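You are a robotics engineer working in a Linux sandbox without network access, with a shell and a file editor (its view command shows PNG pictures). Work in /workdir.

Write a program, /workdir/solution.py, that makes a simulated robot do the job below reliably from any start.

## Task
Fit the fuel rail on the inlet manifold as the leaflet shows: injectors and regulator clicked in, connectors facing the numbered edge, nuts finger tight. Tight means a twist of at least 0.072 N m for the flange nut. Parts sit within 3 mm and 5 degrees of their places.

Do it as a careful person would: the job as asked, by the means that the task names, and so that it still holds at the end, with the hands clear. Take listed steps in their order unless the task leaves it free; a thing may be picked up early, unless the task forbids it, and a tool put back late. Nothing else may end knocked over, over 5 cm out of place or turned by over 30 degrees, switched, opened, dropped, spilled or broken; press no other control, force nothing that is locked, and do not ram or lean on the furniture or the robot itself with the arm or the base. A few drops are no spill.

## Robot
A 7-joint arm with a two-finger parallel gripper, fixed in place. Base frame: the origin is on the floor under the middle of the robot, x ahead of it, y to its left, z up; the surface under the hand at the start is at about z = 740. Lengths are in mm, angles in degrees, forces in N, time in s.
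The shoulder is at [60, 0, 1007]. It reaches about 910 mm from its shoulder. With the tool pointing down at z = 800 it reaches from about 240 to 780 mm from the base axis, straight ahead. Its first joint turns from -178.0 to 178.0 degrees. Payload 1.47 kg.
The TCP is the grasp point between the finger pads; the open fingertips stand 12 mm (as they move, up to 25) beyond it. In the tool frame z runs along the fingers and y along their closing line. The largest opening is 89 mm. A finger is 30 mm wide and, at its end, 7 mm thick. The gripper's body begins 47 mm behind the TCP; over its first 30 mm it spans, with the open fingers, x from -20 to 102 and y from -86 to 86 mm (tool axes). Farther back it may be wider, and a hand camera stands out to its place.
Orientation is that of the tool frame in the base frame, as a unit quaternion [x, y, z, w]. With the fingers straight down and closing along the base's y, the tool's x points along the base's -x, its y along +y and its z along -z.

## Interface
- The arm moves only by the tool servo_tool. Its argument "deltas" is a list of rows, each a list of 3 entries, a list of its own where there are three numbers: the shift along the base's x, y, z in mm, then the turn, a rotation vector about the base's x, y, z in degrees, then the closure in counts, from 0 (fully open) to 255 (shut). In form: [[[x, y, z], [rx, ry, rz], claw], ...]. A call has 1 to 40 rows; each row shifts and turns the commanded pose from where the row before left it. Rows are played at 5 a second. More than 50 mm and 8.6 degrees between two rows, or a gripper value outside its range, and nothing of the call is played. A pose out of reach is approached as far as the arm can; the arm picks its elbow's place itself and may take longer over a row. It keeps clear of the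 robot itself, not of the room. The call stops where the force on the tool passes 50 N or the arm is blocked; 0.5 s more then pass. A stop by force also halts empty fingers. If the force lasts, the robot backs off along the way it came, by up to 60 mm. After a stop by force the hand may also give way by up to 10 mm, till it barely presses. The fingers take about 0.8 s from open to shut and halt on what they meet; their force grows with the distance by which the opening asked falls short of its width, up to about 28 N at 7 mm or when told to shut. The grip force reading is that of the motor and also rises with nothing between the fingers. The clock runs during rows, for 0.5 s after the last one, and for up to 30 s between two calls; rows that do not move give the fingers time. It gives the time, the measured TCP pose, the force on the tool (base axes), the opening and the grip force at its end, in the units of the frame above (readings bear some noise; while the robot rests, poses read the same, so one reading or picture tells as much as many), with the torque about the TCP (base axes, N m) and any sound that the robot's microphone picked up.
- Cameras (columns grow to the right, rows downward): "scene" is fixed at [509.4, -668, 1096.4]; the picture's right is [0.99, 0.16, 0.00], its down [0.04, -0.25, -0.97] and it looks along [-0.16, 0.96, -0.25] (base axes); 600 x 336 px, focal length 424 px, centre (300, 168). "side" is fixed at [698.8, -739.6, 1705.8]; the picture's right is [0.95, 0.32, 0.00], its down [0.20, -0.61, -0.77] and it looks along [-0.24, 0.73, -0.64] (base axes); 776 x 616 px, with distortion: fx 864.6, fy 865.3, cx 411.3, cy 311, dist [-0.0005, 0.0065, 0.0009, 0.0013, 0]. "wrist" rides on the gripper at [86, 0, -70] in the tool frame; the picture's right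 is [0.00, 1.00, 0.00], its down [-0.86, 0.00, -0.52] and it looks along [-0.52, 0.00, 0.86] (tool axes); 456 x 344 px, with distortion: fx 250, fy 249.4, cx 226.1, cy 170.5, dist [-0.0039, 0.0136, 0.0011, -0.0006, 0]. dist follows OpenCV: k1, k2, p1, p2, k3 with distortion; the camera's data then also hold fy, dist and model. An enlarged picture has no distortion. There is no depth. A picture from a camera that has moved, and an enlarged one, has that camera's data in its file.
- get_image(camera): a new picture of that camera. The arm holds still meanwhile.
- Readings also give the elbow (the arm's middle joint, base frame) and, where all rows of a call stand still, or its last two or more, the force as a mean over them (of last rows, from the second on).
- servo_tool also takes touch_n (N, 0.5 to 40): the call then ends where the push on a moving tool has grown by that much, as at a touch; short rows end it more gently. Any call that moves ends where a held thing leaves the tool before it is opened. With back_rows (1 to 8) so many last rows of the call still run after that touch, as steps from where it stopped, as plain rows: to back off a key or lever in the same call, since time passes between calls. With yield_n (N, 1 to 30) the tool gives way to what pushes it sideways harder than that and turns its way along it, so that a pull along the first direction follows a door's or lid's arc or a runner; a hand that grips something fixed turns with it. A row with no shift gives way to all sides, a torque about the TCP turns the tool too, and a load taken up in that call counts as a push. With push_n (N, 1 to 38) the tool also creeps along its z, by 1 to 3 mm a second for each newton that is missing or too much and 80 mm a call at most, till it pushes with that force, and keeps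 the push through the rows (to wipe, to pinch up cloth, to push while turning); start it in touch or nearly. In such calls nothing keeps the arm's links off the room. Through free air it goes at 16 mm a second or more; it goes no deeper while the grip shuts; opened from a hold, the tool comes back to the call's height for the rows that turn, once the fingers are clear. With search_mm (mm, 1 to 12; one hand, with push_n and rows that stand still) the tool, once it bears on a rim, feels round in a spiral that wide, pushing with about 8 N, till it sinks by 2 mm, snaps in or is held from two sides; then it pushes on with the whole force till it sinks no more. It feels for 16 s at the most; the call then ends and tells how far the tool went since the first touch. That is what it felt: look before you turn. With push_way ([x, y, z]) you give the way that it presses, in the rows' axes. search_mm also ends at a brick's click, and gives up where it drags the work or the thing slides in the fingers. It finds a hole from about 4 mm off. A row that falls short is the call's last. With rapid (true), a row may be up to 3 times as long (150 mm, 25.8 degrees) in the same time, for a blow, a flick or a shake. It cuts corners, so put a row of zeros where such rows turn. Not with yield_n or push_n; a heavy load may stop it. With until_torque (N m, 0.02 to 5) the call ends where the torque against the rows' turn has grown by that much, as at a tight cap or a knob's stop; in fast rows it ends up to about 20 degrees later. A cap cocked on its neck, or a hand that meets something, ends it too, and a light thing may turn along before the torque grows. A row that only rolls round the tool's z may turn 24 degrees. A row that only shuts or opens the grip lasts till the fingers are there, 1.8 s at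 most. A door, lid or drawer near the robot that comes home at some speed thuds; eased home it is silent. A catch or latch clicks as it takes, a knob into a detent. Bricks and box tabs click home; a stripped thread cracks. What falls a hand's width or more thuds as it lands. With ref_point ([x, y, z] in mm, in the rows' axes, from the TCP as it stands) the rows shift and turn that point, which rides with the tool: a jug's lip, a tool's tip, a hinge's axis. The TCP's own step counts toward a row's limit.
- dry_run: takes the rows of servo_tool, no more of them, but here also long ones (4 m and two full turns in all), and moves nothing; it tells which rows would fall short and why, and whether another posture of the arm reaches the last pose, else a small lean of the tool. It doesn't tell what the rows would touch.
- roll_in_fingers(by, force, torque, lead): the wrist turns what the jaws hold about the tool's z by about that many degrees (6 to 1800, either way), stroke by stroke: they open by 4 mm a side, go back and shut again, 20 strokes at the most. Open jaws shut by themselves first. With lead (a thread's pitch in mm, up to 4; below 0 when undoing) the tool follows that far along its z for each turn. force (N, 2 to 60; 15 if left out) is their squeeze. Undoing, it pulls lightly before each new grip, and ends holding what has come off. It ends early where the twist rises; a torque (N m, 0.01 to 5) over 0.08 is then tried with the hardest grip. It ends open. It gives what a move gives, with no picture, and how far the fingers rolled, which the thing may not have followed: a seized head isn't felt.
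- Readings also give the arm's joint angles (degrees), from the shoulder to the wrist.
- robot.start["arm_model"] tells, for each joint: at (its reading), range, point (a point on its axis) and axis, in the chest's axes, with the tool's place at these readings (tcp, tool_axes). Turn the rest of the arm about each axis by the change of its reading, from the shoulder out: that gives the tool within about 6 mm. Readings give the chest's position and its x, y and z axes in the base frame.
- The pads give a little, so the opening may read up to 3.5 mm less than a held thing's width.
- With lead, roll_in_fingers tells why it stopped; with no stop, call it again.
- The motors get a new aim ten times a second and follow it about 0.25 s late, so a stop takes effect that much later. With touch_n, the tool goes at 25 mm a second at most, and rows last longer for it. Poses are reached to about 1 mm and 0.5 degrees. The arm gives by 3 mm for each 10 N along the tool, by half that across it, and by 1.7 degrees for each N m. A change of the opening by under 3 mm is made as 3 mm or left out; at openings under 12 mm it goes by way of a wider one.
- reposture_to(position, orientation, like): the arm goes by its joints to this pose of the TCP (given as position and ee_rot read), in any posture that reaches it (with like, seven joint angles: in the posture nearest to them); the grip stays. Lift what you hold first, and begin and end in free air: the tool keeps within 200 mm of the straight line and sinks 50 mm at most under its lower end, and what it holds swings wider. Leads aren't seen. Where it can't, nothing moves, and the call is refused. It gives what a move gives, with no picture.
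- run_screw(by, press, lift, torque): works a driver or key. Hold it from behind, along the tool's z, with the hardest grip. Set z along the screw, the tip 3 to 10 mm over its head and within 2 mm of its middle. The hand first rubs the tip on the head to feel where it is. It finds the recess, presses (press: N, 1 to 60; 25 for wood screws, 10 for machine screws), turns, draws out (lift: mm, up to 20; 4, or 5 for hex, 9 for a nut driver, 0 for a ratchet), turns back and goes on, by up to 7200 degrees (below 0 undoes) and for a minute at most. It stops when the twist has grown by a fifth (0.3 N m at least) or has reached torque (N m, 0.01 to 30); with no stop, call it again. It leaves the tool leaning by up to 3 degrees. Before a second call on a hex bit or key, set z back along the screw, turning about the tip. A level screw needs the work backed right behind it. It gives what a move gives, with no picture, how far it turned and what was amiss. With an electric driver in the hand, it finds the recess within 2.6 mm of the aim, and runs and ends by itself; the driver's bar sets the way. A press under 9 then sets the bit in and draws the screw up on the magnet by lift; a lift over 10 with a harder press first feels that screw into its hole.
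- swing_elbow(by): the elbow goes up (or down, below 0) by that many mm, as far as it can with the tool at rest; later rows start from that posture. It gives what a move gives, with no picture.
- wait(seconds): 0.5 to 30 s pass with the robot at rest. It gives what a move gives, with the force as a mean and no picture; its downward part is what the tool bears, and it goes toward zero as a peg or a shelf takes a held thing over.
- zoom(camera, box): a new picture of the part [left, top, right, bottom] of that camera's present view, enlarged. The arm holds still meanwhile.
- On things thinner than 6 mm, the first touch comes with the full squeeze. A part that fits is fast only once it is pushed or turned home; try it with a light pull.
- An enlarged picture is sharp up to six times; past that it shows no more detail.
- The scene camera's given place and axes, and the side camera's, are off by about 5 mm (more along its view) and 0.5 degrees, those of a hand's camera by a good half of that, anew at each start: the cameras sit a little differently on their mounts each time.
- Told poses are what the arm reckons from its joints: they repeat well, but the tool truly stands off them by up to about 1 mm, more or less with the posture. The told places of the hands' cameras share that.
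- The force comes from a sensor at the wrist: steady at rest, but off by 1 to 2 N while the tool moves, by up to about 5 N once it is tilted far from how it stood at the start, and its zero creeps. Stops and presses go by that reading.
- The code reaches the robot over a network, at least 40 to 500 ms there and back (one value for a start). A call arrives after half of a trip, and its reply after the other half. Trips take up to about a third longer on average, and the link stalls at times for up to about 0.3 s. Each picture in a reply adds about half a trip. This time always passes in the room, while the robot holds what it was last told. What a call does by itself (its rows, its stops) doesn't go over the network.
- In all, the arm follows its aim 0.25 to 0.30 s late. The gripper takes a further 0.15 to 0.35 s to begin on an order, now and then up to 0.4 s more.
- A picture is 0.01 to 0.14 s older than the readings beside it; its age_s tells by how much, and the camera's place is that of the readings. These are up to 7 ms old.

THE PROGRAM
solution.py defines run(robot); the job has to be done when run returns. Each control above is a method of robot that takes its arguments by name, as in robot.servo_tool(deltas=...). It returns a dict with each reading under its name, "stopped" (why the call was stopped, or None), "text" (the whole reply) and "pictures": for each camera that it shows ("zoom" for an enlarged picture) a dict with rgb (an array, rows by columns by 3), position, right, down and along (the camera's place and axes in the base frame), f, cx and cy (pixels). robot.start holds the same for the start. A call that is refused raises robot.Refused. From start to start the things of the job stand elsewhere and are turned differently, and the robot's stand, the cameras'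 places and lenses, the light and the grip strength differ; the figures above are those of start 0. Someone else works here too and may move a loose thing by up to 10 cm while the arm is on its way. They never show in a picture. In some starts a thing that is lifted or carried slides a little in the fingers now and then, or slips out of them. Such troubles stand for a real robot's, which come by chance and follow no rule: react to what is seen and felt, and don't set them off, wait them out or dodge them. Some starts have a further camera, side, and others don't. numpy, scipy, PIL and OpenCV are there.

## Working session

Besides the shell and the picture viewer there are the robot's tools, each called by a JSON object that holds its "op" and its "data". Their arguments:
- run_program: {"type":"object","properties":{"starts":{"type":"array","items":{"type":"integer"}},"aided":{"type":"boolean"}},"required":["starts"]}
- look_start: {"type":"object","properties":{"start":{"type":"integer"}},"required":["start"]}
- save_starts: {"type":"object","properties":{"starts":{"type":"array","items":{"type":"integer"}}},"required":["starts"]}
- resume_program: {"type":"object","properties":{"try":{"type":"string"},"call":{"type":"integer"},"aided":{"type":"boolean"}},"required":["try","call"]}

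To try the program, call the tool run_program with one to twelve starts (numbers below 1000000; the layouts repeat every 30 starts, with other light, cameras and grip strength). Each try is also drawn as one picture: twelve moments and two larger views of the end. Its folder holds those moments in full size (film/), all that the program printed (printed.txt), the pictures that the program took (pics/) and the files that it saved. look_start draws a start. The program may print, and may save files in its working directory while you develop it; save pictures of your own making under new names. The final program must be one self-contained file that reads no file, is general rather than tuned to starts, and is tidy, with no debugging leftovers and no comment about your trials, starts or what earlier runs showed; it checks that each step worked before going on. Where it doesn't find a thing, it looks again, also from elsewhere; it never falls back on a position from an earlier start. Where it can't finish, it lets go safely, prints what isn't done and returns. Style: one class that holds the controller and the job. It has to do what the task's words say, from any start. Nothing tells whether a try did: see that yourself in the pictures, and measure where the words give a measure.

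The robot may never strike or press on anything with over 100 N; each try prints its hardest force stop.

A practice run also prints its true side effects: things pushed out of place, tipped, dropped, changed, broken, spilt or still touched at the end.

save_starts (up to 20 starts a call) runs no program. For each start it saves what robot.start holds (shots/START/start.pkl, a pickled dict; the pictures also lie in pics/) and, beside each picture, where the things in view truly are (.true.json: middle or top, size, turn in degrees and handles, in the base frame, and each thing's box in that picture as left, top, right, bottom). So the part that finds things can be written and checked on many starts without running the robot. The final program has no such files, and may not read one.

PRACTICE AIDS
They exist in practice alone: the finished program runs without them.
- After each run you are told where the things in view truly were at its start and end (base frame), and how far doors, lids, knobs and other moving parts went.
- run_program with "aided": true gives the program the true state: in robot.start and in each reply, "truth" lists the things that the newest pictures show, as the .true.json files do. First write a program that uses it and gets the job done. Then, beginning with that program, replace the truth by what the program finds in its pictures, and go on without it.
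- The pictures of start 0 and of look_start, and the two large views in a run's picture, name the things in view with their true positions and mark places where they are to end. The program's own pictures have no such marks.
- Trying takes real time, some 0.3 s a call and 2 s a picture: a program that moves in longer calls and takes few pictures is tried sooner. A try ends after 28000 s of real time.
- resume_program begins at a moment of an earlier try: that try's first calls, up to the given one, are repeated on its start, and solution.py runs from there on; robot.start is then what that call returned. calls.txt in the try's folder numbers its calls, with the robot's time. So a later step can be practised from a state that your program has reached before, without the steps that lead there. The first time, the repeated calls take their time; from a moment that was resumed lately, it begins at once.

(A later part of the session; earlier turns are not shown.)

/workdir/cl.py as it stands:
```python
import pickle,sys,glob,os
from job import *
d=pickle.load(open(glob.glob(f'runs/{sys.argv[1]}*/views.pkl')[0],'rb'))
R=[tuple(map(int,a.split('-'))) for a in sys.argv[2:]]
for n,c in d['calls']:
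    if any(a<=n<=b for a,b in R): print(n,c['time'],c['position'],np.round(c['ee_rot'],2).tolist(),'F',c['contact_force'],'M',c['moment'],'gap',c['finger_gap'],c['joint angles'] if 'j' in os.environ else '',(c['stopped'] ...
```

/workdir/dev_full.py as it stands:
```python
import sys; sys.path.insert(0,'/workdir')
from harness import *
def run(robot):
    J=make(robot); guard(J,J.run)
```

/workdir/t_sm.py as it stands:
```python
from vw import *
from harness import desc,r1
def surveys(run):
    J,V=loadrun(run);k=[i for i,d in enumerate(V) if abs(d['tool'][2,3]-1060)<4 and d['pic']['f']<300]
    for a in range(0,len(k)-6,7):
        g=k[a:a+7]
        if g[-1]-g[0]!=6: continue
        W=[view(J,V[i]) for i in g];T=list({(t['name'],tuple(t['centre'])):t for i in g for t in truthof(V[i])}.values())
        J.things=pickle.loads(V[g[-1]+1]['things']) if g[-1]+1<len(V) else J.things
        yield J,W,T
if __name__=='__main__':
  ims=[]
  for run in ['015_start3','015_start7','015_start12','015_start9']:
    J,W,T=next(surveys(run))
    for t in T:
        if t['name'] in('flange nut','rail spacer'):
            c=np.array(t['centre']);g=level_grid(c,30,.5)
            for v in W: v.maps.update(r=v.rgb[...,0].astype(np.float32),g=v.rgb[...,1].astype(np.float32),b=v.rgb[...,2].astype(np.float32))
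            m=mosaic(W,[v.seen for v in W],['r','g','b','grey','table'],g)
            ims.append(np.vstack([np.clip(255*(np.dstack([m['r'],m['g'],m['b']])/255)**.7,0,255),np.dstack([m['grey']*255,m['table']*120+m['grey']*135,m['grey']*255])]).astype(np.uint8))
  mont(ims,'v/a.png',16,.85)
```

```bash
cd /workdir && cat dev_slip.py; for d in runs/028_start*; do echo $d; grep -E "\] (ok|SLIP) " $d/log.txt | awk '{print $3,$4}' | sort | uniq -c | tr '\n' ';'; echo; done; grep -h "SLIP" runs/028_start*/log.txt | cut -c1-150
```

```text
import sys; sys.path.insert(0,'/workdir')
from harness import *
def run(robot):
    J=make(robot)
    def truth():
        T=[]
        for c in('scene','wrist'):
            t=J.robot.get_image(camera=c)['truth'];T+=t['things'] if isinstance(t,dict) else t
        return T
    def go():
        J.take_stock();n=0;t0=time.time();res=[]
        while time.time()-t0<1900:
            kind=('injector','regulator')[n%2];n+=1
            try:
                J.tries=0;part=min(J.all_of(kind),key=lambda p:p.doubt+abs(norm((middle(p)-J.shoulder)[:2])-480)/50);J.spread(FULL_GAP)
                if not J.examine(part): raise RuntimeError('gone')
                good=lambda:[g for g in J.grips(part,part.pose[:3,2],61) if g.width in(37.4,42)] if abs(part.pose[2,2])<.3 else []
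                G=good()
                if not G or G[0].cost>22:
                    J.pick_up(J.plan_aside(part));part=J.things[-1];J.spread(FULL_GAP);J.examine(part);G=good()
                    if not G: continue
                g=G[0];home=part.pose
                for k in range(5):
                    soft=np.random.rand()<.5
                    out=J.reach(part,g);J.set_gap(g.width-3.2 if soft else 0);gap=J.gap;F=J.reply['gripper_force']
                    if abs(J.gap-g.width)>2: J.back_out(g,out,'miss')
                    J.held=Record(kind=kind,grip=inv(J.tool)@part.pose,home=home,width=J.gap,opening=g.gap,firm=True);J.things=J.others(part)
                    try:
                        J.move_by(out);J.follow([shift(z=100)@g.tool],step=30);J.play(STILL*8);J.follow([shift(z=45)@g.tool],step=30)
                    except RuntimeError as e:
                        p=J.tool[:3,3].copy();gp=J.gap;J.play(STILL*10);J.held=None;J.set_gap(FULL_GAP);J.travel(J.lookout(J.bearing(p)))
                        known=[middle(t) for t in J.things if t.kind==kind]
                        T=[t for t in truth() if t['name']==NAMES[kind] and all(norm(t['centre']-c)>15 for c in known)]
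                        J.log('SLIP',kind,'soft',soft,'F',F,'h',round(p[2]-740),'gap',gp,'z',r1(g.tool[:3,2]),'d',[r1(t['centre']-p)+[round(norm((t['centre']-p)[:2]))] for t in T[:1]]);raise
                    J.log('ok',kind,soft,gap,F)
                    J.follow([shift(z=-3)@g.tool],step=4,touch_n=3);part=J.release()
            except Exception as e:
                J.log('exc',repr(e)[:80])
                try: J.take_stock()
                except Exception: pass
    guard(J,go)
runs/028_start60
      7 SLIP injector;      3 SLIP regulator;     54 ok injector;     53 ok regulator;
runs/028_start68
      4 SLIP injector;      4 SLIP regulator;     66 ok injector;     47 ok regulator;
runs/028_start79
      4 SLIP injector;      1 SLIP regulator;     83 ok injector;     12 ok regulator;
runs/028_start88
      2 SLIP injector;      6 SLIP regulator;     75 ok injector;     46 ok regulator;
[71 172s] SLIP injector soft True F 17.9 h 70 gap 33.6 z [0.4, -0.7, -0.5] d [[19.0, -11.8, -59.5, 22]]
[411 834s] SLIP regulator soft True F 17.5 h 132 gap 38.4 z [-0.5, -0.5, -0.7] d [[5.8, -42.0, -111.9, 42]]
[463 942s] SLIP injector soft False F 25.6 h 74 gap 26.0 z [0.5, -0.0, -0.9] d [[-8.5, -47.9, -64.1, 49]]
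[613 1232s] SLIP injector soft True F 17.5 h 71 gap 33.6 z [0.5, -0.6, -0.6] d [[29.5, 0.0, -61.2, 30]]
[809 1598s] SLIP regulator soft False F 25.2 h 136 gap 38.9 z [0.2, -0.7, -0.7] d [[-57.0, -19.4, -115.6, 60]]
[889 1745s] SLIP injector soft True F 17.4 h 76 gap 34.5 z [0.4, -0.6, -0.7] d [[36.6, 13.8, -65.7, 39]]
[1421 2761s] SLIP injector soft False F 26.0 h 132 gap 0.0 z [0.4, -0.3, -0.9] d [[-63.7, 119.9, -122.0, 136]]
[1769 3432s] SLIP regulator soft True F 17.4 h 135 gap 38.9 z [0.3, -0.6, -0.7] d [[-16.4, -46.2, -111.1, 49]]
[1854 3590s] SLIP injector soft True F 17.2 h 127 gap 33.6 z [-0.0, 0.8, -0.5] d [[-47.2, -23.6, -117.2, 53]]
[2024 3904s] SLIP injector soft True F 18.1 h 73 gap 34.5 z [0.4, 0.6, -0.7] d [[9.5, 0.8, -62.9, 10]]
[124 255s] SLIP regulator soft True F 16.2 h 79 gap 38.8 z [0.3, -0.4, -0.9] d [[-37.1, -10.2, -58.6, 38]]
[321 662s] SLIP injector soft False F 27.7 h 72 gap 26.0 z [-0.4, 0.7, -0.6] d [[-0.8, 14.0, -62.4, 14]]
[891 1895s] SLIP injector soft True F 18.3 h 129 gap 34.0 z [-0.4, 0.7, -0.6] d [[51.5, 23.5, -119.2, 57]]
[1000 2127s] SLIP injector soft False F 27.9 h 71 gap 20.0 z [-0.6, 0.2, -0.7] d [[-2.4, 9.2, -61.2, 10]]
[1052 2251s] SLIP regulator soft False F 27.0 h 78 gap 28.4 z [-0.3, -0.7, -0.6] d [[-12.0, -11.9, -57.7, 17]]
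[1331 2814s] SLIP regulator soft True F 18.1 h 76 gap 37.9 z [-0.4, -0.8, -0.5] d [[0.0, -4.4, -55.8, 4]]
[1370 2893s] SLIP injector soft True F 18.3 h 74 gap 33.6 z [-0.5, 0.1, -0.9] d [[-17.8, -6.7, -63.8, 19]]
[1740 3649s] SLIP regulator soft True F 18.0 h 135 gap 37.9 z [-0.4, -0.7, -0.6] d [[14.1, 21.5, -114.7, 26]]
[352 673s] SLIP injector soft True F 17.5 h 73 gap 34.4 z [0.7, 0.0, -0.7] d [[3.3, -7.8, -62.9, 8]]
[419 806s] SLIP regulator soft True F 17.0 h 134 gap 39.1 z [0.4, -0.7, -0.6] d [[-259.9, -323.8, -854.0, 415]]
[1452 2720s] SLIP injector soft False F 26.0 h 127 gap 0.0 z [-0.3, 0.8, -0.5] d [[-525.7, -578.0, -856.7, 781]]
[1644 3062s] SLIP injector soft True F 18.6 h 73 gap 34.4 z [0.7, 0.1, -0.7] d [[-143.0, -907.4, -802.9, 919]]
[1899 3518s] SLIP injector soft False F 26.0 h 130 gap 0.0 z [0.7, 0.0, -0.7] d [[-161.5, -956.3, -860.5, 970]]
[118 230s] SLIP regulator soft False F 27.6 h 74 gap 16.0 z [-0.6, 0.2, -0.7] d [[-5.6, 1.6, -54.5, 6]]
[490 963s] SLIP regulator soft True F 17.8 h 134 gap 38.4 z [-0.1, -0.8, -0.5] d [[-68.0, -79.3, -113.8, 104]]
[566 1098s] SLIP injector soft True F 17.8 h 76 gap 33.2 z [-0.0, -0.7, -0.7] d [[-20.9, -39.0, -66.5, 44]]
[1338 2563s] SLIP regulator soft True F 18.4 h 60 gap 37.6 z [0.2, -0.7, -0.6] d [[4.6, -21.8, -40.1, 22]]
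[1540 2965s] SLIP regulator soft False F 28.0 h 134 gap 0.0 z [0.4, 0.7, -0.5] d [[29.8, 114.3, -113.2, 118]]
[1740 3360s] SLIP injector soft False F 28.1 h 72 gap 0.0 z [0.5, 0.2, -0.9] d [[-4.4, 4.3, -62.0, 6]]
[1805 3497s] SLIP regulator soft False F 27.7 h 75 gap 28.0 z [0.5, -0.7, -0.5] d [[-8.4, -17.3, -53.6, 19]]
[1956 3786s] SLIP regulator soft False F 28.1 h 74 gap 30.4 z [0.5, -0.7, -0.5] d [[6.2, -1.1, -54.3, 6]]
```

```bash
cd /workdir && cat > t_rate.py <<'E'
import re,glob,collections
T=collections.Counter();S=collections.Counter()
for r in '018 021 022 023 027 030 031 034'.split():
  for f in sorted(glob.glob(f'runs/{r}*/log.txt')):
    L=open(f).read().split('\n');last=None;ev=[];t=collections.Counter()
    for l in L:
        m=re.match(r'\[(\d+) (\d+)s\] take (\w+) gap (\S+) w (\S+) cost (\S+) z \[(.*?)\]',l)
        if m:
            z=eval(m[7]);last=(m[3],m[5],'vert' if z[2]<-.99 else 'tilt');t[last]+=1;t0=int(m[2]);n=sum(t.values())
        m=re.match(r'\[(\d+) (\d+)s\].*the (\w+) slipped',l)
        if m and last: S[last]+=1;ev.append(f'{last[0][:3]}{last[2][0]}#{n}+{int(m[2])-t0}s')
    T+=t
    if ev: print(f[5:-8],sum(t.values()),ev)
for k in sorted(T): print(k,T[k],S[k])
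E
python3 t_rate.py
```

```text
018_start1 42 ['injv#12+2s', 'injt#16+6s']
018_start2 34 ['spav#29+3s', 'raiv#31+4s']
018_start5 41 ['regt#38+8s']
021_start7 43 ['injt#12+15s', 'nutv#36+4s', 'regt#41+4s']
022_start60 36 ['injt#1+2s', 'injt#12+1s', 'injv#14+1s', 'nutv#26+5s', 'nutv#28+4s', 'regt#32+3s', 'regt#33+5s']
022_start63 23 ['spav#13+1s', 'regv#20+2s', 'regt#21+31s']
022_start68 12 ['spav#11+7s']
023_start68 23 ['injt#3+2s', 'spav#13+4s', 'nutv#19+5s', 'nutv#20+2s']
023_start70 39 ['injt#3+3s']
023_start72 17 ['injt#6+8s']
023_start75 18 ['spav#12+5s', 'regt#18+3s']
023_start78 18 ['spav#10+7s']
027_start68 19 ['raiv#12+2s', 'raiv#13+2s', 'nutv#16+4s']
027_start79 17 ['raiv#14+2s', 'raiv#16+3s', 'raiv#17+1s']
027_start81 8 ['injt#8+3s']
027_start85 21 ['injt#1+1s', 'spav#12+6s']
027_start86 24 ['spav#15+7s', 'spav#17+16s']
027_start88 17 ['injt#1+2s', 'injt#3+3s', 'injv#14+1s', 'injt#17+2s']
030_start88 22 ['injv#2+4s', 'injt#3+1s']
034_start108 27 ['injt#5+3s']
034_start111 17 ['regt#15+9s']
('injector', '12', 'tilt') 19 1
('injector', '12', 'vert') 12 0
('injector', '21', 'tilt') 21 1
('injector', '21', 'vert') 229 2
('injector', '37.4', 'tilt') 278 12
('injector', '37.4', 'vert') 35 1
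('injector', '67', 'tilt') 63 0
('injector', '67', 'vert') 76 1
('nut', '13.8', 'tilt') 15 0
('nut', '13.8', 'vert') 87 6
('nut', '16.4', 'tilt') 8 0
('rail', '20', 'tilt') 49 0
('rail', '22', 'tilt') 18 0
('rail', '22', 'vert') 54 6
('regulator', '42', 'tilt') 61 7
('regulator', '42', 'vert') 41 1
('regulator', '61.5', 'tilt') 2 0
('spacer', '19', 'tilt') 32 0
('spacer', '19', 'vert') 96 9
```

```bash
cd /workdir && cat > solution.py <<'E'
import numpy as np
def run(robot):
    s=robot.start
    print({k:s.get(k) for k in ('time','position','ee_rot','finger_gap','stopped','heard','contact_force')})
    for i in range(10):
        r=robot.get_image(camera='scene');T=r['truth'];T=T['things'] if isinstance(T,dict) else T
        print(r.get('time'),[(np.round(t['centre']).tolist(),round(t['yaw']),t['tilt']) for t in T if t['name']=='pressure regulator'])
        r=robot.wait(seconds=.5);print('  ',r['time'],r['finger_gap'],r.get('heard'))
E
```

```text
(no output)
```

{"op": "resume_program", "data": {"try": "038_start122", "call": 660, "aided": true}}

```text
start 122: the program ran to its end; ended at 1803 s after 20 calls; force stops 0; side effects: regulator on the floor; picture: runs/039_start122/film.png
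truly, at the start (base frame, mm): fuel rail middle [394.0, 300.0, 762.0], turned 139.0 degrees; rail spacer middle [771.0, 265.0, 750.0], turned -14.0 degrees; rail spacer middle [853.0, 111.0, 750.0], turned -97.0 degrees; fuel injector middle [303.0, 721.0, 750.0], turned -140.0 degrees; fuel injector middle [375.0, 562.0, 750.0], turned -87.0 degrees; fuel injector middle [232.0, 286.0, 750.0], turned -98.0 degrees; fuel injector middle [168.0, 628.0, 750.0], turned -3.0 degrees; pressure regulator middle [661.0, 108.0, 761.0], turned -29.0 degrees; flange nut middle [709.0, -62.0, 745.0], turned 43.0 degrees; flange nut middle [371.0, 175.0, 745.0], turned 137.0 degrees; injector block middle [273.0, 636.0, 751.0], turned -34.0 degrees
truly, at the end (base frame, mm): fuel rail middle [475.0, 354.0, 850.0], turned -45.0 degrees; rail spacer middle [429.0, 423.0, 843.0], turned -103.0 degrees; rail spacer middle [564.0, 287.0, 843.0], turned 174.0 degrees; fuel injector middle [571.0, 226.0, 806.0], turned -45.0 degrees; fuel injector middle [435.0, 361.0, 806.0], turned -44.0 degrees; fuel injector middle [367.0, 429.0, 806.0], turned -45.0 degrees; fuel injector middle [503.0, 293.0, 806.0], turned -45.0 degrees; pressure regulator middle [918.0, 194.0, 20.0], turned 83.0 degrees; flange nut middle [429.0, 423.0, 864.0], turned 50.0 degrees; flange nut middle [565.0, 288.0, 864.0], turned 105.0 degrees; regulator block middle [764.0, 155.0, 751.0], turned -45.0 degrees
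{'time': 1791.4, 'position': [568.6, 116.6, 861.9], 'ee_rot': [0.785, 0.419, -0.064, -0.452], 'finger_gap': 8.1, 'stopped': 'stopped in row 14: the held thing left the tool; the commanded pose is now the measured one', 'heard': 'thud', 'contact_force': [-0.5, -0.1, 0.1]}
None [([310.0, 102.0, 656.0], 159, 109)]
   1792.6 0.0 thud, thud
None [([1086.0, 247.0, 23.0], 134, 77)]
   1793.7 0.0 None
None [([938.0, 253.0, 20.0], -142, 105)]
   1794.9 0.0 None
None [([918.0, 195.0, 20.0], 83, 105)]
   1796.1 0.0 None
None [([918.0, 194.0, 20.0], 83, 105)]
   1797.3 0.0 None
None [([918.0, 194.0, 20.0], 83, 105)]
   1798.5 0.0 None
None [([918.0, 194.0, 20.0], 83, 105)]
   1799.7 0.0 None
None [([918.0, 194.0, 20.0], 83, 105)]
   1800.9 0.0 None
None [([918.0, 194.0, 20.0], 83, 105)]
   1802.0 0.0 None
None [([918.0, 194.0, 20.0], 83, 105)]
   1803.2 0.0 None
```

```bash
cd /workdir && cp dev_full.py solution.py
```

```text
(no output)
```

{"op": "run_program", "data": {"starts": [129,132,133,134,135,136,137,138,139,140,141,142], "aided": true}}

```text
start 129: the program ran to its end; ended at 1650 s after 585 calls; force stops 0; side effects: none; picture: runs/040_start129/film.png
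truly, at the start (base frame, mm): fuel rail middle [366.0, 308.0, 762.0], turned 127.0 degrees; rail spacer middle [311.0, 225.0, 750.0], turned -178.0 degrees; rail spacer middle [632.0, 330.0, 750.0], turned -152.0 degrees; fuel injector middle [153.0, 510.0, 750.0], turned 73.0 degrees; fuel injector middle [212.0, 724.0, 750.0], turned 93.0 degrees; fuel injector middle [442.0, 608.0, 750.0], turned 48.0 degrees; fuel injector middle [85.0, 526.0, 750.0], turned -161.0 degrees; pressure regulator middle [526.0, 86.0, 761.0], turned 172.0 degrees; flange nut middle [627.0, 135.0, 745.0], turned 90.0 degrees; flange nut middle [653.0, 80.0, 745.0], turned -163.0 degrees
truly, at the end (base frame, mm): fuel rail middle [405.0, 425.0, 850.0], turned -45.0 degrees; rail spacer middle [358.0, 494.0, 843.0], turned -178.0 degrees; rail spacer middle [494.0, 358.0, 843.0], turned -124.0 degrees; fuel injector middle [297.0, 500.0, 806.0], turned -44.0 degrees; fuel injector middle [432.0, 364.0, 806.0], turned -44.0 degrees; fuel injector middle [500.0, 296.0, 806.0], turned -45.0 degrees; fuel injector middle [364.0, 432.0, 806.0], turned -45.0 degrees; pressure regulator middle [523.0, 286.0, 892.0], turned 117.0 degrees; flange nut middle [494.0, 358.0, 864.0], turned 98.0 degrees; flange nut middle [359.0, 494.0, 864.0], turned -161.0 degrees; regulator block middle [693.0, 226.0, 751.0], turned -45.0 degrees
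244 no clear way for hand.; 246 no clear way for hand.; 585 All parts are fitted.; real 1667 calls 585 pics 119 cpu 196

start 132: the program ran to its end; ended at 1394 s after 504 calls; force stops 0; side effects: none; picture: runs/040_start132/film.png
truly, at the start (base frame, mm): fuel rail middle [352.0, -33.0, 762.0], turned -89.0 degrees; rail spacer middle [286.0, -239.0, 750.0], turned 129.0 degrees; rail spacer middle [419.0, -111.0, 750.0], turned 43.0 degrees; fuel injector middle [380.0, 8.0, 750.0], turned -6.0 degrees; fuel injector middle [259.0, 108.0, 750.0], turned 118.0 degrees; fuel injector middle [366.0, 370.0, 750.0], turned -21.0 degrees; fuel injector middle [500.0, 411.0, 750.0], turned -7.0 degrees; pressure regulator middle [442.0, -335.0, 761.0], turned -124.0 degrees; flange nut middle [313.0, -348.0, 745.0], turned 156.0 degrees; flange nut middle [577.0, -419.0, 745.0], turned -69.0 degrees; injector block middle [450.0, 290.0, 751.0], turned -90.0 degrees
truly, at the end (base frame, mm): fuel rail middle [487.0, -36.0, 850.0], turned -90.0 degrees; rail spacer middle [503.0, 46.0, 843.0], turned 157.0 degrees; rail spacer middle [502.0, -146.0, 843.0], turned 14.0 degrees; fuel injector middle [463.0, -2.0, 806.0], turned -91.0 degrees; fuel injector middle [463.0, -194.0, 806.0], turned -90.0 degrees; fuel injector middle [463.0, -98.0, 806.0], turned -89.0 degrees; fuel injector middle [463.0, 94.0, 806.0], turned -89.0 degrees; pressure regulator middle [472.0, -218.0, 892.0], turned 66.0 degrees; flange nut middle [503.0, -146.0, 864.0], turned -170.0 degrees; flange nut middle [503.0, 46.0, 864.0], turned -42.0 degrees; regulator block middle [526.0, -333.0, 751.0], turned -66.0 degrees; fuel rail leaflet middle [781.0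, -52.0, 873.0], turned -81.0 degrees
154 fingers met something beside part.; 504 All parts are fitted.; real 1297 calls 504 pics 107 cpu 118

start 133: the program ran to its end; ended at 1421 s after 523 calls; force stops 0; side effects: none; picture: runs/040_start133/film.png
truly, at the start (base frame, mm): fuel rail middle [379.0, 193.0, 762.0], turned -46.0 degrees; rail spacer middle [638.0, 6.0, 750.0], turned 32.0 degrees; rail spacer middle [850.0, 128.0, 750.0], turned -50.0 degrees; fuel injector middle [332.0, 671.0, 750.0], turned 179.0 degrees; fuel injector middle [217.0, 686.0, 750.0], turned 137.0 degrees; fuel injector middle [309.0, 393.0, 761.0], turned -82.0 degrees; fuel injector middle [503.0, 465.0, 750.0], turned -18.0 degrees; pressure regulator middle [465.0, 175.0, 760.0], turned -31.0 degrees; flange nut middle [562.0, 6.0, 745.0], turned 86.0 degrees; flange nut middle [496.0, -4.0, 745.0], turned 172.0 degrees
truly, at the end (base frame, mm): fuel rail middle [475.0, 283.0, 850.0], turned -45.0 degrees; rail spacer middle [429.0, 352.0, 843.0], turned 62.0 degrees; rail spacer middle [565.0, 216.0, 843.0], turned -172.0 degrees; fuel injector middle [571.0, 155.0, 806.0], turned -45.0 degrees; fuel injector middle [435.0, 291.0, 806.0], turned -45.0 degrees; fuel injector middle [367.0, 358.0, 806.0], turned -45.0 degrees; fuel injector middle [503.0, 223.0, 806.0], turned -44.0 degrees; pressure regulator middle [593.0, 144.0, 892.0], turned 23.0 degrees; flange nut middle [429.0, 353.0, 864.0], turned 59.0 degrees; flange nut middle [565.0, 217.0, 864.0], turned 179.0 degrees; regulator block middle [764.0, 85.0, 751.0], turned -45.0 degrees
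523 All parts are fitted.; real 1359 calls 523 pics 104 cpu 151

start 134: the program ran to its end; ended at 1588 s after 537 calls; force stops 0; side effects: none; picture: runs/040_start134/film.png
truly, at the start (base frame, mm): fuel rail middle [471.0, 138.0, 762.0], turned 138.0 degrees; rail spacer middle [467.0, -20.0, 750.0], turned -120.0 degrees; rail spacer middle [514.0, -48.0, 750.0], turned -134.0 degrees; fuel injector middle [289.0, 481.0, 753.0], turned 132.0 degrees; fuel injector middle [89.0, 424.0, 750.0], turned 31.0 degrees; fuel injector middle [361.0, 572.0, 750.0], turned 53.0 degrees; fuel injector middle [51.0, 558.0, 750.0], turned -120.0 degrees; pressure regulator middle [774.0, 21.0, 761.0], turned 110.0 degrees; flange nut middle [629.0, -33.0, 745.0], turned -7.0 degrees; flange nut middle [653.0, -88.0, 745.0], turned -129.0 degrees; injector block middle [184.0, 523.0, 751.0], turned -45.0 degrees
truly, at the end (base frame, mm): fuel rail middle [441.0, 318.0, 850.0], turned -45.0 degrees; rail spacer middle [530.0, 253.0, 843.0], turned -90.0 degrees; rail spacer middle [394.0, 389.0, 843.0], turned -74.0 degrees; fuel injector middle [535.0, 190.0, 806.0], turned -44.0 degrees; fuel injector middle [332.0, 394.0, 806.0], turned -45.0 degrees; fuel injector middle [400.0, 326.0, 806.0], turned -44.0 degrees; fuel injector middle [468.0, 258.0, 806.0], turned -44.0 degrees; pressure regulator middle [559.0, 179.0, 892.0], turned -30.0 degrees; flange nut middle [530.0, 252.0, 864.0], turned -1.0 degrees; flange nut middle [394.0, 388.0, 864.0], turned -95.0 degrees; regulator block middle [728.0, 120.0, 751.0], turned -45.0 degrees
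223 fingers missed injector.; 537 All parts are fitted.; real 1407 calls 537 pics 110 cpu 172

start 135: the program ran to its end; ended at 1742 s after 636 calls; force stops 0; side effects: none; picture: runs/040_start135/film.png
truly, at the start (base frame, mm): fuel rail middle [312.0, -89.0, 762.0], turned -82.0 degrees; rail spacer middle [418.0, -104.0, 750.0], turned -162.0 degrees; rail spacer middle [567.0, -552.0, 750.0], turned -122.0 degrees; fuel injector middle [446.0, 284.0, 750.0], turned -173.0 degrees; fuel injector middle [350.0, 204.0, 750.0], turned 171.0 degrees; fuel injector middle [535.0, 132.0, 750.0], turned 171.0 degrees; fuel injector middle [425.0, 6.0, 753.0], turned 164.0 degrees; pressure regulator middle [352.0, -433.0, 761.0], turned -165.0 degrees; flange nut middle [467.0, -442.0, 745.0], turned 145.0 degrees; flange nut middle [323.0, -391.0, 745.0], turned -111.0 degrees; fuel rail leaflet middle [767.0, -181.0, 873.0], turned -74.0 degrees
truly, at the end (base frame, mm): fuel rail middle [487.0, -136.0, 850.0], turned -90.0 degrees; rail spacer middle [502.0, -54.0, 843.0], turned -156.0 degrees; rail spacer middle [502.0, -246.0, 843.0], turned -133.0 degrees; fuel injector middle [463.0, -198.0, 806.0], turned -90.0 degrees; fuel injector middle [463.0, -6.0, 806.0], turned -89.0 degrees; fuel injector middle [463.0, -102.0, 806.0], turned -90.0 degrees; fuel injector middle [463.0, -294.0, 806.0], turned -90.0 degrees; pressure regulator middle [472.0, -318.0, 892.0], turned 105.0 degrees; flange nut middle [503.0, -54.0, 864.0], turned 157.0 degrees; flange nut middle [503.0, -246.0, 864.0], turned -111.0 degrees; regulator block middle [550.0, -480.0, 751.0], turned -90.0 degrees
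46 injector is not where it was seen.; 101 injector slipped.; 569 regulator slipped.; 636 All parts are fitted.; real 1578 calls 636 pics 137 cpu 170

start 136: the program ran to its end; ended at 1431 s after 524 calls; force stops 0; side effects: none; picture: runs/040_start136/film.png
truly, at the start (base frame, mm): fuel rail middle [350.0, -71.0, 762.0], turned -85.0 degrees; rail spacer middle [516.0, -590.0, 750.0], turned 119.0 degrees; rail spacer middle [400.0, -496.0, 750.0], turned -76.0 degrees; fuel injector middle [538.0, 134.0, 750.0], turned 88.0 degrees; fuel injector middle [561.0, 298.0, 750.0], turned -160.0 degrees; fuel injector middle [429.0, 200.0, 750.0], turned 23.0 degrees; fuel injector middle [465.0, 114.0, 750.0], turned -11.0 degrees; pressure regulator middle [297.0, -386.0, 761.0], turned 128.0 degrees; flange nut middle [279.0, -279.0, 745.0], turned 49.0 degrees; flange nut middle [262.0, -516.0, 745.0], turned 153.0 degrees; regulator block middle [550.0, -480.0, 751.0], turned -90.0 degrees
truly, at the end (base frame, mm): fuel rail middle [487.0, -136.0, 850.0], turned -90.0 degrees; rail spacer middle [503.0, -247.0, 843.0], turned -121.0 degrees; rail spacer middle [502.0, -54.0, 843.0], turned -17.0 degrees; fuel injector middle [463.0, -294.0, 806.0], turned -88.0 degrees; fuel injector middle [463.0, -6.0, 806.0], turned -89.0 degrees; fuel injector middle [463.0, -198.0, 806.0], turned -89.0 degrees; fuel injector middle [463.0, -102.0, 806.0], turned -89.0 degrees; pressure regulator middle [472.0, -318.0, 892.0], turned -46.0 degrees; flange nut middle [503.0, -54.0, 864.0], turned 57.0 degrees; flange nut middle [503.0, -246.0, 864.0], turned -162.0 degrees; regulator block middle [550.0, -480.0, 751.0], turned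 -90.0 degrees
48 injector is not where it was seen.; 524 All parts are fitted.; real 1392 calls 524 pics 111 cpu 187

start 137: the program ran to its end; ended at 1369 s after 477 calls; force stops 0; side effects: none; picture: runs/040_start137/film.png
truly, at the start (base frame, mm): fuel rail middle [315.0, -144.0, 762.0], turned 78.0 degrees; rail spacer middle [300.0, -398.0, 750.0], turned -39.0 degrees; rail spacer middle [420.0, -234.0, 750.0], turned 154.0 degrees; fuel injector middle [400.0, 315.0, 750.0], turned -115.0 degrees; fuel injector middle [552.0, 362.0, 750.0], turned 44.0 degrees; fuel injector middle [563.0, 261.0, 750.0], turned 170.0 degrees; fuel injector middle [319.0, 203.0, 750.0], turned 119.0 degrees; pressure regulator middle [446.0, -392.0, 761.0], turned 88.0 degrees; flange nut middle [628.0, -380.0, 745.0], turned 80.0 degrees; flange nut middle [605.0, -323.0, 745.0], turned -142.0 degrees; injector block middle [476.0, 243.0, 751.0], turned -91.0 degrees
truly, at the end (base frame, mm): fuel rail middle [487.0, -86.0, 850.0], turned -90.0 degrees; rail spacer middle [502.0, -4.0, 843.0], turned 22.0 degrees; rail spacer middle [502.0, -196.0, 843.0], turned 128.0 degrees; fuel injector middle [463.0, -52.0, 806.0], turned -90.0 degrees; fuel injector middle [463.0, 44.0, 806.0], turned -90.0 degrees; fuel injector middle [463.0, -148.0, 806.0], turned -89.0 degrees; fuel injector middle [463.0, -244.0, 806.0], turned -90.0 degrees; pressure regulator middle [471.0, -268.0, 892.0], turned -28.0 degrees; flange nut middle [503.0, -4.0, 864.0], turned 55.0 degrees; flange nut middle [503.0, -196.0, 864.0], turned -87.0 degrees; regulator block middle [501.0, -431.0, 751.0], turned -112.0 degrees
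477 All parts are fitted.; real 1224 calls 477 pics 98 cpu 110

start 138: the program ran to its end; ended at 1498 s after 522 calls; force stops 0; side effects: none; picture: runs/040_start138/film.png
truly, at the start (base frame, mm): fuel rail middle [391.0, -36.0, 762.0], turned -90.0 degrees; rail spacer middle [480.0, -511.0, 750.0], turned 172.0 degrees; rail spacer middle [652.0, -284.0, 750.0], turned 11.0 degrees; fuel injector middle [554.0, 190.0, 752.0], turned 84.0 degrees; fuel injector middle [315.0, 128.0, 750.0], turned 133.0 degrees; fuel injector middle [465.0, 183.0, 750.0], turned -34.0 degrees; fuel injector middle [507.0, 413.0, 750.0], turned -12.0 degrees; pressure regulator middle [433.0, -326.0, 761.0], turned 31.0 degrees; flange nut middle [460.0, -107.0, 745.0], turned -38.0 degrees; flange nut middle [362.0, -389.0, 745.0], turned -103.0 degrees; injector block middle [500.0, 290.0, 751.0], turned -90.0 degrees
truly, at the end (base frame, mm): fuel rail middle [536.0, -36.0, 850.0], turned -90.0 degrees; rail spacer middle [552.0, 46.0, 843.0], turned -129.0 degrees; rail spacer middle [553.0, -147.0, 843.0], turned 41.0 degrees; fuel injector middle [513.0, -98.0, 806.0], turned -89.0 degrees; fuel injector middle [513.0, -194.0, 806.0], turned -90.0 degrees; fuel injector middle [513.0, -2.0, 806.0], turned -89.0 degrees; fuel injector middle [513.0, 94.0, 806.0], turned -89.0 degrees; pressure regulator middle [521.0, -218.0, 892.0], turned 71.0 degrees; flange nut middle [553.0, -146.0, 864.0], turned 38.0 degrees; flange nut middle [553.0, 46.0, 864.0], turned -57.0 degrees; regulator block middle [600.0, -380.0, 751.0], turned -90.0 degrees; fuel rail leaflet middle [830.0, -138.0, 873.0], turned -78.0 degrees
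95 injector is not where it was seen.; 522 All parts are fitted.; real 1318 calls 522 pics 112 cpu 156

start 139: the program ran to its end; ended at 1667 s after 577 calls; force stops 0; side effects: none; picture: runs/040_start139/film.png
truly, at the start (base frame, mm): fuel rail middle [396.0, 230.0, 762.0], turned 145.0 degrees; rail spacer middle [625.0, 23.0, 750.0], turned 154.0 degrees; rail spacer middle [628.0, 148.0, 750.0], turned -146.0 degrees; fuel injector middle [77.0, 523.0, 750.0], turned -90.0 degrees; fuel injector middle [91.0, 665.0, 750.0], turned 118.0 degrees; fuel injector middle [109.0, 430.0, 750.0], turned -65.0 degrees; fuel injector middle [228.0, 503.0, 750.0], turned 65.0 degrees; pressure regulator middle [739.0, 311.0, 761.0], turned -44.0 degrees; flange nut middle [658.0, 214.0, 745.0], turned -103.0 degrees; flange nut middle [606.0, 406.0, 745.0], turned -69.0 degrees; fuel rail leaflet middle [589.0, 621.0, 873.0], turned -44.0 degrees; injector block middle [193.0, 587.0, 751.0], turned -19.0 degrees
truly, at the end (base frame, mm): fuel rail middle [440.0, 390.0, 850.0], turned -45.0 degrees; rail spacer middle [530.0, 323.0, 843.0], turned -175.0 degrees; rail spacer middle [394.0, 458.0, 843.0], turned -114.0 degrees; fuel injector middle [468.0, 329.0, 806.0], turned -45.0 degrees; fuel injector middle [400.0, 397.0, 806.0], turned -45.0 degrees; fuel injector middle [332.0, 465.0, 806.0], turned -46.0 degrees; fuel injector middle [535.0, 261.0, 806.0], turned -45.0 degrees; pressure regulator middle [558.0, 250.0, 892.0], turned 103.0 degrees; flange nut middle [530.0, 323.0, 864.0], turned -31.0 degrees; flange nut middle [394.0, 459.0, 864.0], turned 0.0 degrees; regulator block middle [762.0, 241.0, 751.0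], turned -70.0 degrees
400 nut slipped.; 577 All parts are fitted.; real 1474 calls 577 pics 115 cpu 132

start 140: the program ran to its end; ended at 1339 s after 498 calls; force stops 0; side effects: none; picture: runs/040_start140/film.png
truly, at the start (base frame, mm): fuel rail middle [504.0, 189.0, 762.0], turned -46.0 degrees; rail spacer middle [660.0, -67.0, 750.0], turned -164.0 degrees; rail spacer middle [793.0, 141.0, 750.0], turned 146.0 degrees; fuel injector middle [171.0, 582.0, 750.0], turned 112.0 degrees; fuel injector middle [204.0, 359.0, 750.0], turned -25.0 degrees; fuel injector middle [329.0, 494.0, 754.0], turned 163.0 degrees; fuel injector middle [167.0, 426.0, 750.0], turned -26.0 degrees; pressure regulator middle [839.0, 19.0, 761.0], turned -46.0 degrees; flange nut middle [730.0, -130.0, 745.0], turned -108.0 degrees; flange nut middle [635.0, -17.0, 745.0], turned -171.0 degrees
truly, at the end (base frame, mm): fuel rail middle [511.0, 319.0, 850.0], turned -45.0 degrees; rail spacer middle [464.0, 387.0, 843.0], turned -133.0 degrees; rail spacer middle [600.0, 252.0, 843.0], turned -96.0 degrees; fuel injector middle [403.0, 394.0, 806.0], turned -45.0 degrees; fuel injector middle [470.0, 326.0, 806.0], turned -45.0 degrees; fuel injector middle [606.0, 190.0, 806.0], turned -45.0 degrees; fuel injector middle [538.0, 258.0, 806.0], turned -44.0 degrees; pressure regulator middle [629.0, 179.0, 892.0], turned 150.0 degrees; flange nut middle [465.0, 388.0, 864.0], turned -63.0 degrees; flange nut middle [600.0, 252.0, 864.0], turned -170.0 degrees; regulator block middle [741.0, 81.0, 751.0], turned -38.0 degrees
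498 All parts are fitted.; real 1289 calls 498 pics 100 cpu 144

start 141: the program ran to its end; ended at 1556 s after 599 calls; force stops 0; side effects: none; picture: runs/040_start141/film.png
truly, at the start (base frame, mm): fuel rail middle [513.0, -15.0, 762.0], turned -91.0 degrees; rail spacer middle [423.0, -88.0, 750.0], turned 3.0 degrees; rail spacer middle [725.0, -240.0, 750.0], turned 158.0 degrees; fuel injector middle [360.0, 99.0, 750.0], turned -121.0 degrees; fuel injector middle [519.0, 398.0, 750.0], turned 11.0 degrees; fuel injector middle [550.0, 320.0, 750.0], turned -10.0 degrees; fuel injector middle [566.0, 269.0, 750.0], turned -50.0 degrees; pressure regulator middle [402.0, -456.0, 761.0], turned -35.0 degrees; flange nut middle [585.0, -487.0, 745.0], turned -156.0 degrees; flange nut middle [573.0, -297.0, 745.0], turned 57.0 degrees; injector block middle [453.0, 295.0, 751.0], turned -78.0 degrees
truly, at the end (base frame, mm): fuel rail middle [587.0, -36.0, 850.0], turned -90.0 degrees; rail spacer middle [603.0, 46.0, 843.0], turned 34.0 degrees; rail spacer middle [603.0, -146.0, 843.0], turned 159.0 degrees; fuel injector middle [563.0, -2.0, 806.0], turned -89.0 degrees; fuel injector middle [563.0, 94.0, 806.0], turned -90.0 degrees; fuel injector middle [563.0, -98.0, 806.0], turned -90.0 degrees; fuel injector middle [563.0, -194.0, 806.0], turned -90.0 degrees; pressure regulator middle [572.0, -218.0, 892.0], turned 79.0 degrees; flange nut middle [603.0, 46.0, 864.0], turned -122.0 degrees; flange nut middle [603.0, -146.0, 864.0], turned 93.0 degrees; regulator block middle [650.0, -380.0, 751.0], turned -90.0 degrees
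195 fingers missed injector.; 599 All parts are fitted.; real 1420 calls 599 pics 121 cpu 123

start 142: the program ran to its end; ended at 1767 s after 639 calls; force stops 0; side effects: none; picture: runs/040_start142/film.png
truly, at the start (base frame, mm): fuel rail middle [491.0, -36.0, 762.0], turned -90.0 degrees; rail spacer middle [553.0, -63.0, 750.0], turned -176.0 degrees; rail spacer middle [766.0, -288.0, 750.0], turned -124.0 degrees; fuel injector middle [578.0, 127.0, 753.0], turned -180.0 degrees; fuel injector middle [717.0, 213.0, 750.0], turned 11.0 degrees; fuel injector middle [712.0, 292.0, 750.0], turned -165.0 degrees; fuel injector middle [437.0, 94.0, 750.0], turned 34.0 degrees; pressure regulator middle [648.0, -453.0, 761.0], turned 0.0 degrees; flange nut middle [541.0, -231.0, 745.0], turned -178.0 degrees; flange nut middle [575.0, -250.0, 745.0], turned -155.0 degrees
truly, at the end (base frame, mm): fuel rail middle [637.0, -36.0, 850.0], turned -90.0 degrees; rail spacer middle [652.0, 47.0, 843.0], turned -176.0 degrees; rail spacer middle [652.0, -146.0, 843.0], turned 10.0 degrees; fuel injector middle [613.0, -194.0, 806.0], turned -89.0 degrees; fuel injector middle [613.0, -2.0, 806.0], turned -91.0 degrees; fuel injector middle [613.0, 94.0, 806.0], turned -91.0 degrees; fuel injector middle [613.0, -98.0, 806.0], turned -90.0 degrees; pressure regulator middle [622.0, -218.0, 892.0], turned -107.0 degrees; flange nut middle [653.0, 46.0, 864.0], turned 178.0 degrees; flange nut middle [653.0, -146.0, 864.0], turned -176.0 degrees; regulator block middle [700.0, -380.0, 751.0], turned -90.0 degrees
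179 injector slipped.; 349 spacer slipped.; 568 regulator slipped.; 639 All parts are fitted.; real 1643 calls 639 pics 140 cpu 216
```

```bash
cd /workdir; cat lg.sh; ./lg.sh 040_start129 195 290 200; python3 cl.py 040_start129 236-250; echo; ./lg.sh 040_start132 135 200 200;  python3 cl.py 040_start132 148-156
```

```text
#!/bin/bash
# lg.sh RUN from to [width]
awk -v a=$2 -v b=$3 '/^\[/{n=substr($1,2)+0} n>=a&&n<=b' runs/$1/log.txt | grep -v "^  \|^Traceback\|^$" | sed 's/ [0-9]*s\]/]/; s/\.0\b//g; s/, /,/g; s/ m0.00 s1.00//; s/stopped in row//' | cut -c1-${4:-170}
[196] take injector gap 37.6 w 37.4 cost 18.3 z [0.36,-0.68,-0.64] err [0.7,-0.4,-0.5]
[209] standing injector@[143.8,566,782.9] ax[-0,0,1] yaw16.5 m0.00 s0.86 T[0,0.3,0.1] y17 t0
[215] take injector gap 21.3 w 21 cost 2.2 z [0,-0,-1] err [0.2,-0,-0.7]
[220]    !  snap [] [437.4,369.2,817.7] F [-1.9,-2.3,21.1] gap 21.3
[224] click_in True
[229] standing injector@[438.2,369.3,805.9] ax[0,0,1] yaw-43.2 m0.00 s0.76 T[-1,0.3,0.1] y-44 t0
[229] >> fit_injector [144.8,0,45]
[231] find_ring [-0.6,0.8,0]
[238] examine True injector@[436.8,601.9,750.7] ax[0.75,-0.67,-0] yaw48.3 m0.69 s0.85 T[0.1,0.4,0.3] y48 t90
[238] choose cost 63.2 aside True
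[243] take injector gap 66.9 w 67 cost 27.3 z [-0,0,-1] err [0.4,0,0.4]
[244] Trying again: no clear way for the hand.
[246] Trying again: no clear way for the hand.
[253] put_down [1.1,0.3,-0]
[271] survey inj1 reg2 rai3 reg2 inj2 spa2 nut3 spa2 spa249 spa163(23) spa133(29) spa320(32) spa244(33)
[271] >> fit_injector [144.8,0,45]
[273] find_ring [-0.7,0.6,0]
[282] examine True injector@[639.8,-45.7,750.5] ax[-0.31,0.95,-0] yaw-161.9 m0.87 s0.89 T[-0.5,0,0.1] y-162 t90
[282] choose cost 13.5 aside False
[290] take injector gap 37.6 w 37.4 cost 11.6 z [0.23,-0.73,-0.64] err [-0.3,-0.3,0.3]
237 568.8 [452.7, 529.8, 870.7] [0.88, 0.48, -0.0, 0.0] F [0.2, -0.6, -0.3] M [0.11, 0.01, 0.0] gap 88.3   
239 571.9 [452.3, 530.0, 871.0] [0.88, 0.48, -0.0, 0.0] F [0.3, -0.3, -0.2] M [0.08, 0.02, 0.0] gap 81.5   
240 579.8 [442.5, 608.5, 806.7] [-0.41, 0.91, 0.0, -0.0] F [0.2, -0.3, 0.0] M [0.06, -0.01, 0.0] gap 81.5   
241 581.5 [442.4, 608.5, 786.5] [-0.41, 0.91, 0.0, -0.0] F [0.3, -0.4, -0.3] M [0.08, 0.01, 0.01] gap 81.5   
242 584.0 [443.2, 608.7, 764.0] [-0.41, 0.91, -0.0, 0.0] F [0.3, -0.4, -0.3] M [0.07, 0.02, 0.01] gap 81.5   
243 585.8 [443.2, 608.7, 764.3] [-0.41, 0.91, -0.0, 0.0] F [0.3, -0.4, -0.3] M [0.09, 0.02, 0.01] gap 66.9   
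244 587.2 [443.9, 608.9, 806.2] [-0.41, 0.91, -0.0, 0.0] F [0.3, -0.4, -0.8] M [0.09, 0.02, 0.0] gap 66.9   
245 589.0 [444.0, 608.8, 806.0] [-0.41, 0.91, -0.0, 0.0] F [0.3, -0.4, -0.8] M [0.08, 0.02, 0.0] gap 66.9   
246 590.5 [443.2, 608.6, 835.9] [-0.41, 0.91, -0.0, 0.0] F [0.4, -0.7, -0.9] M [0.11, 0.03, 0.01] gap 66.9   
247 592.3 [443.3, 608.6, 835.7] [-0.41, 0.91, -0.0, 0.0] F [0.5, -0.6, -0.7] M [0.11, 0.04, 0.0] gap 66.9   
248 594.9 [442.3, 607.4, 865.3] [-0.4, 0.91, 0.0, 0.0] F [0.2, -0.7, -0.7] M [0.12, 0.01, 0.0] gap 66.9   
249 603.7 [544.6, 190.8, 891.0] [0.73, 0.68, 0.0, -0.0] F [0.4, -0.4, -0.6] M [0.07, 0.03, -0.01] gap 66.9   
250 607.7 [630.1, -48.1, 811.4] [0.99, 0.16, 0.0, -0.0] F [0.4, -0.4, -0.6] M [0.07, 0.04, 0.0] gap 66.9   

[136] standing injector@[471.2,-2.6,806.1] ax[0,-0,1] yaw-91.3 m0.00 s0.83 T[-0.5,0.5,-0.1] y-91 t0
[136] >> fit_injector [48.2,0,45]
[138] find_ring [-0.1,-0,0]
[147] examine True injector@[358.8,372.6,750.5] ax[-0.37,-0.93,0] yaw-21.4 m0.84 s0.89 T[0.1,0.2,0.3] y-21 t90
[147] choose cost 52.8 aside True
[154] Trying again: the fingers met something beside the part.
[177] survey inj0 reg1 rai2 reg0 inj0 inj4 spa2 nut2 nut1 spa3(4) spa54(22) spa664(24) spa123(29)
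[177] >> fit_injector [48.2,0,45]
[179] find_ring [-0,0,0]
[188] examine True injector@[395.2,441.6,750.5] ax[-0.61,-0.79,0] yaw-37.5 m0.84 s0.86 T[-0.3,0,-0.3] y-37 t90
[188] choose cost 49.4 aside True
[194] take injector gap 37.2 w 37.4 cost 4 z [-0.07,-0.04,-1] err [0.2,-0.5,0.8]
[199] put_down [-0.2,0.6,-0.1]
148 347.5 [286.8, 377.8, 814.6] [0.94, -0.33, 0.12, 0.04] F [-0.2, 0.1, 0.1] M [-0.01, -0.01, 0.01] gap 81.5   
149 351.1 [355.9, 374.5, 808.7] [0.96, -0.18, -0.19, -0.04] F [0.1, -0.1, 0.0] M [0.01, 0.0, 0.01] gap 81.5   
150 352.1 [355.7, 374.5, 808.8] [0.96, -0.18, -0.19, -0.04] F [0.1, -0.2, 0.0] M [0.01, -0.01, 0.0] gap 81.5   
151 353.8 [356.1, 373.7, 788.0] [0.96, -0.18, -0.19, -0.04] F [0.1, -0.1, 0.1] M [0.0, -0.02, 0.01] gap 81.5   
152 356.1 [355.5, 374.1, 771.9] [0.96, -0.18, -0.19, -0.04] F [0.1, 0.2, 0.4] M [-0.02, -0.04, 0.01] gap 81.5  stopped in row 8: the force on the tool chang 
153 357.0 [355.5, 374.1, 772.0] [0.96, -0.18, -0.19, -0.04] F [-0.1, -0.3, 0.4] M [0.01, -0.04, 0.01] gap 81.5   
154 358.7 [354.7, 373.0, 807.8] [0.96, -0.18, -0.19, -0.04] F [0.0, -0.1, 0.0] M [0.0, -0.02, 0.0] gap 81.5   
155 360.2 [354.7, 373.0, 807.7] [0.96, -0.18, -0.19, -0.04] F [0.0, -0.2, -0.1] M [0.01, -0.02, 0.0] gap 81.5   
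156 361.5 [355.1, 372.9, 807.8] [0.96, -0.18, -0.19, -0.04] F [0.0, 0.0, -0.1] M [0.0, -0.01, 0.0] gap 88.5   
```

```bash
cd /workdir && cat t_pl.py; cat t_all.py | head -30; j=1 python3 cl.py 040_start129 243-250
```

```text
from t_sm import *
def block_places(J,kind):
    b,=J.all_of(kind+' block');depth=12.6 if kind=='injector' else 10.5
    P=np.concatenate([shift(*h-depth*UP)@turn(z=np.arange(0,360,15)) for h in apply(b.pose,HOLES)])
    return P[np.isfinite(J.rate(P@shift(z=47)@downward(90),35,J.things,most=100))] if kind=='injector' else P
def places(J,kind):
    if kind=='injector': return block_places(J,kind)
    if kind=='regulator': return J.on_manifold(SOCKET+[0,0,88-10.5],np.arange(0,360,15))
    if kind=='rail': return J.on_manifold([0,0,88])[None]
    return J.on_manifold([*STUDS[0][:2],POST_TOP+(40 if kind=='nut' else 0)],np.arange(0,360,30))
def show(p): return 'NONE' if p is None else f"{'A' if p.aside else ''}{p.cost:.0f}(w{p.grip.width:.0f} t{np.degrees(np.arccos(-p.grip.tool[2,2])):.0f})"
def report(J,kinds=('injector','spacer','rail','nut','regulator')):
    o=[]
    for kind in kinds:
        for p in J.all_of(kind):
            p.__dict__.setdefault('doubt',0);p.__dict__.setdefault('moves',0);p.__dict__.setdefault('askew',False)
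            if p.doubt>20: continue
            t0=time.time();P=places(J,kind);pl=J.plan(p,P);s=f"{kind[:3]} r{norm((middle(p)-J.shoulder)[:2]):.0f} {show(pl)}"
            if pl and pl.aside:
                old=p.pose;p.pose=pl.place;p.moves=1;s+='>'+show(J.plan(p,P));p.pose=old
            o.append(s+(f' {time.time()-t0:.0f}s' if time.time()-t0>3 else ''))
    return o
def load_state(f):
    J=FuelRailJob.__new__(FuelRailJob);J.misses=[];J.__dict__.update(pickle.load(open(f,'rb')));return J
if __name__=='__main__':
    for run in sys.argv[1:]:
        f=min(glob.glob(f'runs/{run}/state_*.pkl'),key=lambda f:int(f.split('_')[-1][:-4]))
        print(run,'; '.join(report(load_state(f))),flush=True)
from t_pl import *
RUNS='022_start60 023_start61 022_start62 022_start63 023_start64 022_start65 022_start66 022_start67 027_start68 022_start69 023_start70 023_start71 023_start72 023_start73 023_start74 023_start75 023_start76 023_start77 023_start78 027_start79 027_start80 027_start81 027_start82 027_start83 027_start84 027_start85 027_start86 027_start87 027_start88 027_start89'.split()
def first(l):
    f=min(glob.glob(f'runs/{RUNS[l]}/state_*.pkl'),key=lambda f:int(f.split('_')[-1][:-4]))
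    J=load_state(f);J.tries=0;J.slipped_at=None;J.mirages=[];J.held=None
    for p in J.things: p.__dict__.setdefault('doubt',0);p.__dict__.setdefault('moves',0);p.__dict__.setdefault('askew',False)
    return J
if __name__=='__main__':
  for l in range(30):
    J=first(l);R=lambda p:round(norm((p-J.shoulder)[:2]));M=J.manifold.pose
    b,=J.all_of('injector block')
    near=[(p.kind[:3],*np.round(apply(inv(M),middle(p))[:2]).astype(int).tolist()) for p in J.things if not p.fixed and p.doubt<20 and 'block' not in p.kind and J.room(middle(p)[None],0,[J.manifold])[0]<30+0 or (not p.fixed and p.doubt<20 and apply(inv(M),middle(p))[1]>-75)]
    print(l,round(heading(M[:3,0])),'boss',[R(apply(M,x)) for x in BOSSES],'holes',sorted(R(h) for h in apply(b.pose,HOLES)),near)
243 585.8 [443.2, 608.7, 764.3] [-0.41, 0.91, -0.0, 0.0] F [0.3, -0.4, -0.3] M [0.09, 0.02, 0.01] gap 66.9 [56.5, 71.0, 3.7, 38.6, -4.0, 70.3, -168.9]  
244 587.2 [443.9, 608.9, 806.2] [-0.41, 0.91, -0.0, 0.0] F [0.3, -0.4, -0.8] M [0.09, 0.02, 0.0] gap 66.9 [56.5, 68.8, 4.1, 35.9, -4.2, 75.3, -168.9]  
245 589.0 [444.0, 608.8, 806.0] [-0.41, 0.91, -0.0, 0.0] F [0.3, -0.4, -0.8] M [0.08, 0.02, 0.0] gap 66.9 [56.5, 68.8, 4.1, 35.9, -4.2, 75.2, -168.9]  
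246 590.5 [443.2, 608.6, 835.9] [-0.41, 0.91, -0.0, 0.0] F [0.4, -0.7, -0.9] M [0.11, 0.03, 0.01] gap 66.9 [56.7, 68.6, 4.3, 31.4, -4.3, 79.9, -169.0]  
247 592.3 [443.3, 608.6, 835.7] [-0.41, 0.91, -0.0, 0.0] F [0.5, -0.6, -0.7] M [0.11, 0.04, 0.0] gap 66.9 [56.6, 68.6, 4.3, 31.5, -4.3, 79.9, -169.0]  
248 594.9 [442.3, 607.4, 865.3] [-0.4, 0.91, 0.0, 0.0] F [0.2, -0.7, -0.7] M [0.12, 0.01, 0.0] gap 66.9 [54.0, 71.3, 20.2, 22.7, -19.4, 87.0, -166.2]  
249 603.7 [544.6, 190.8, 891.0] [0.73, 0.68, 0.0, -0.0] F [0.4, -0.4, -0.6] M [0.07, 0.03, -0.01] gap 66.9 [32.1, 14.4, -11.4, 112.3, 3.8, 53.5, -66.7]  
250 607.7 [630.1, -48.1, 811.4] [0.99, 0.16, 0.0, -0.0] F [0.4, -0.4, -0.6] M [0.07, 0.04, 0.0] gap 66.9 [15.8, 32.3, -23.6, 102.7, 16.9, 48.3, -34.4]  
```

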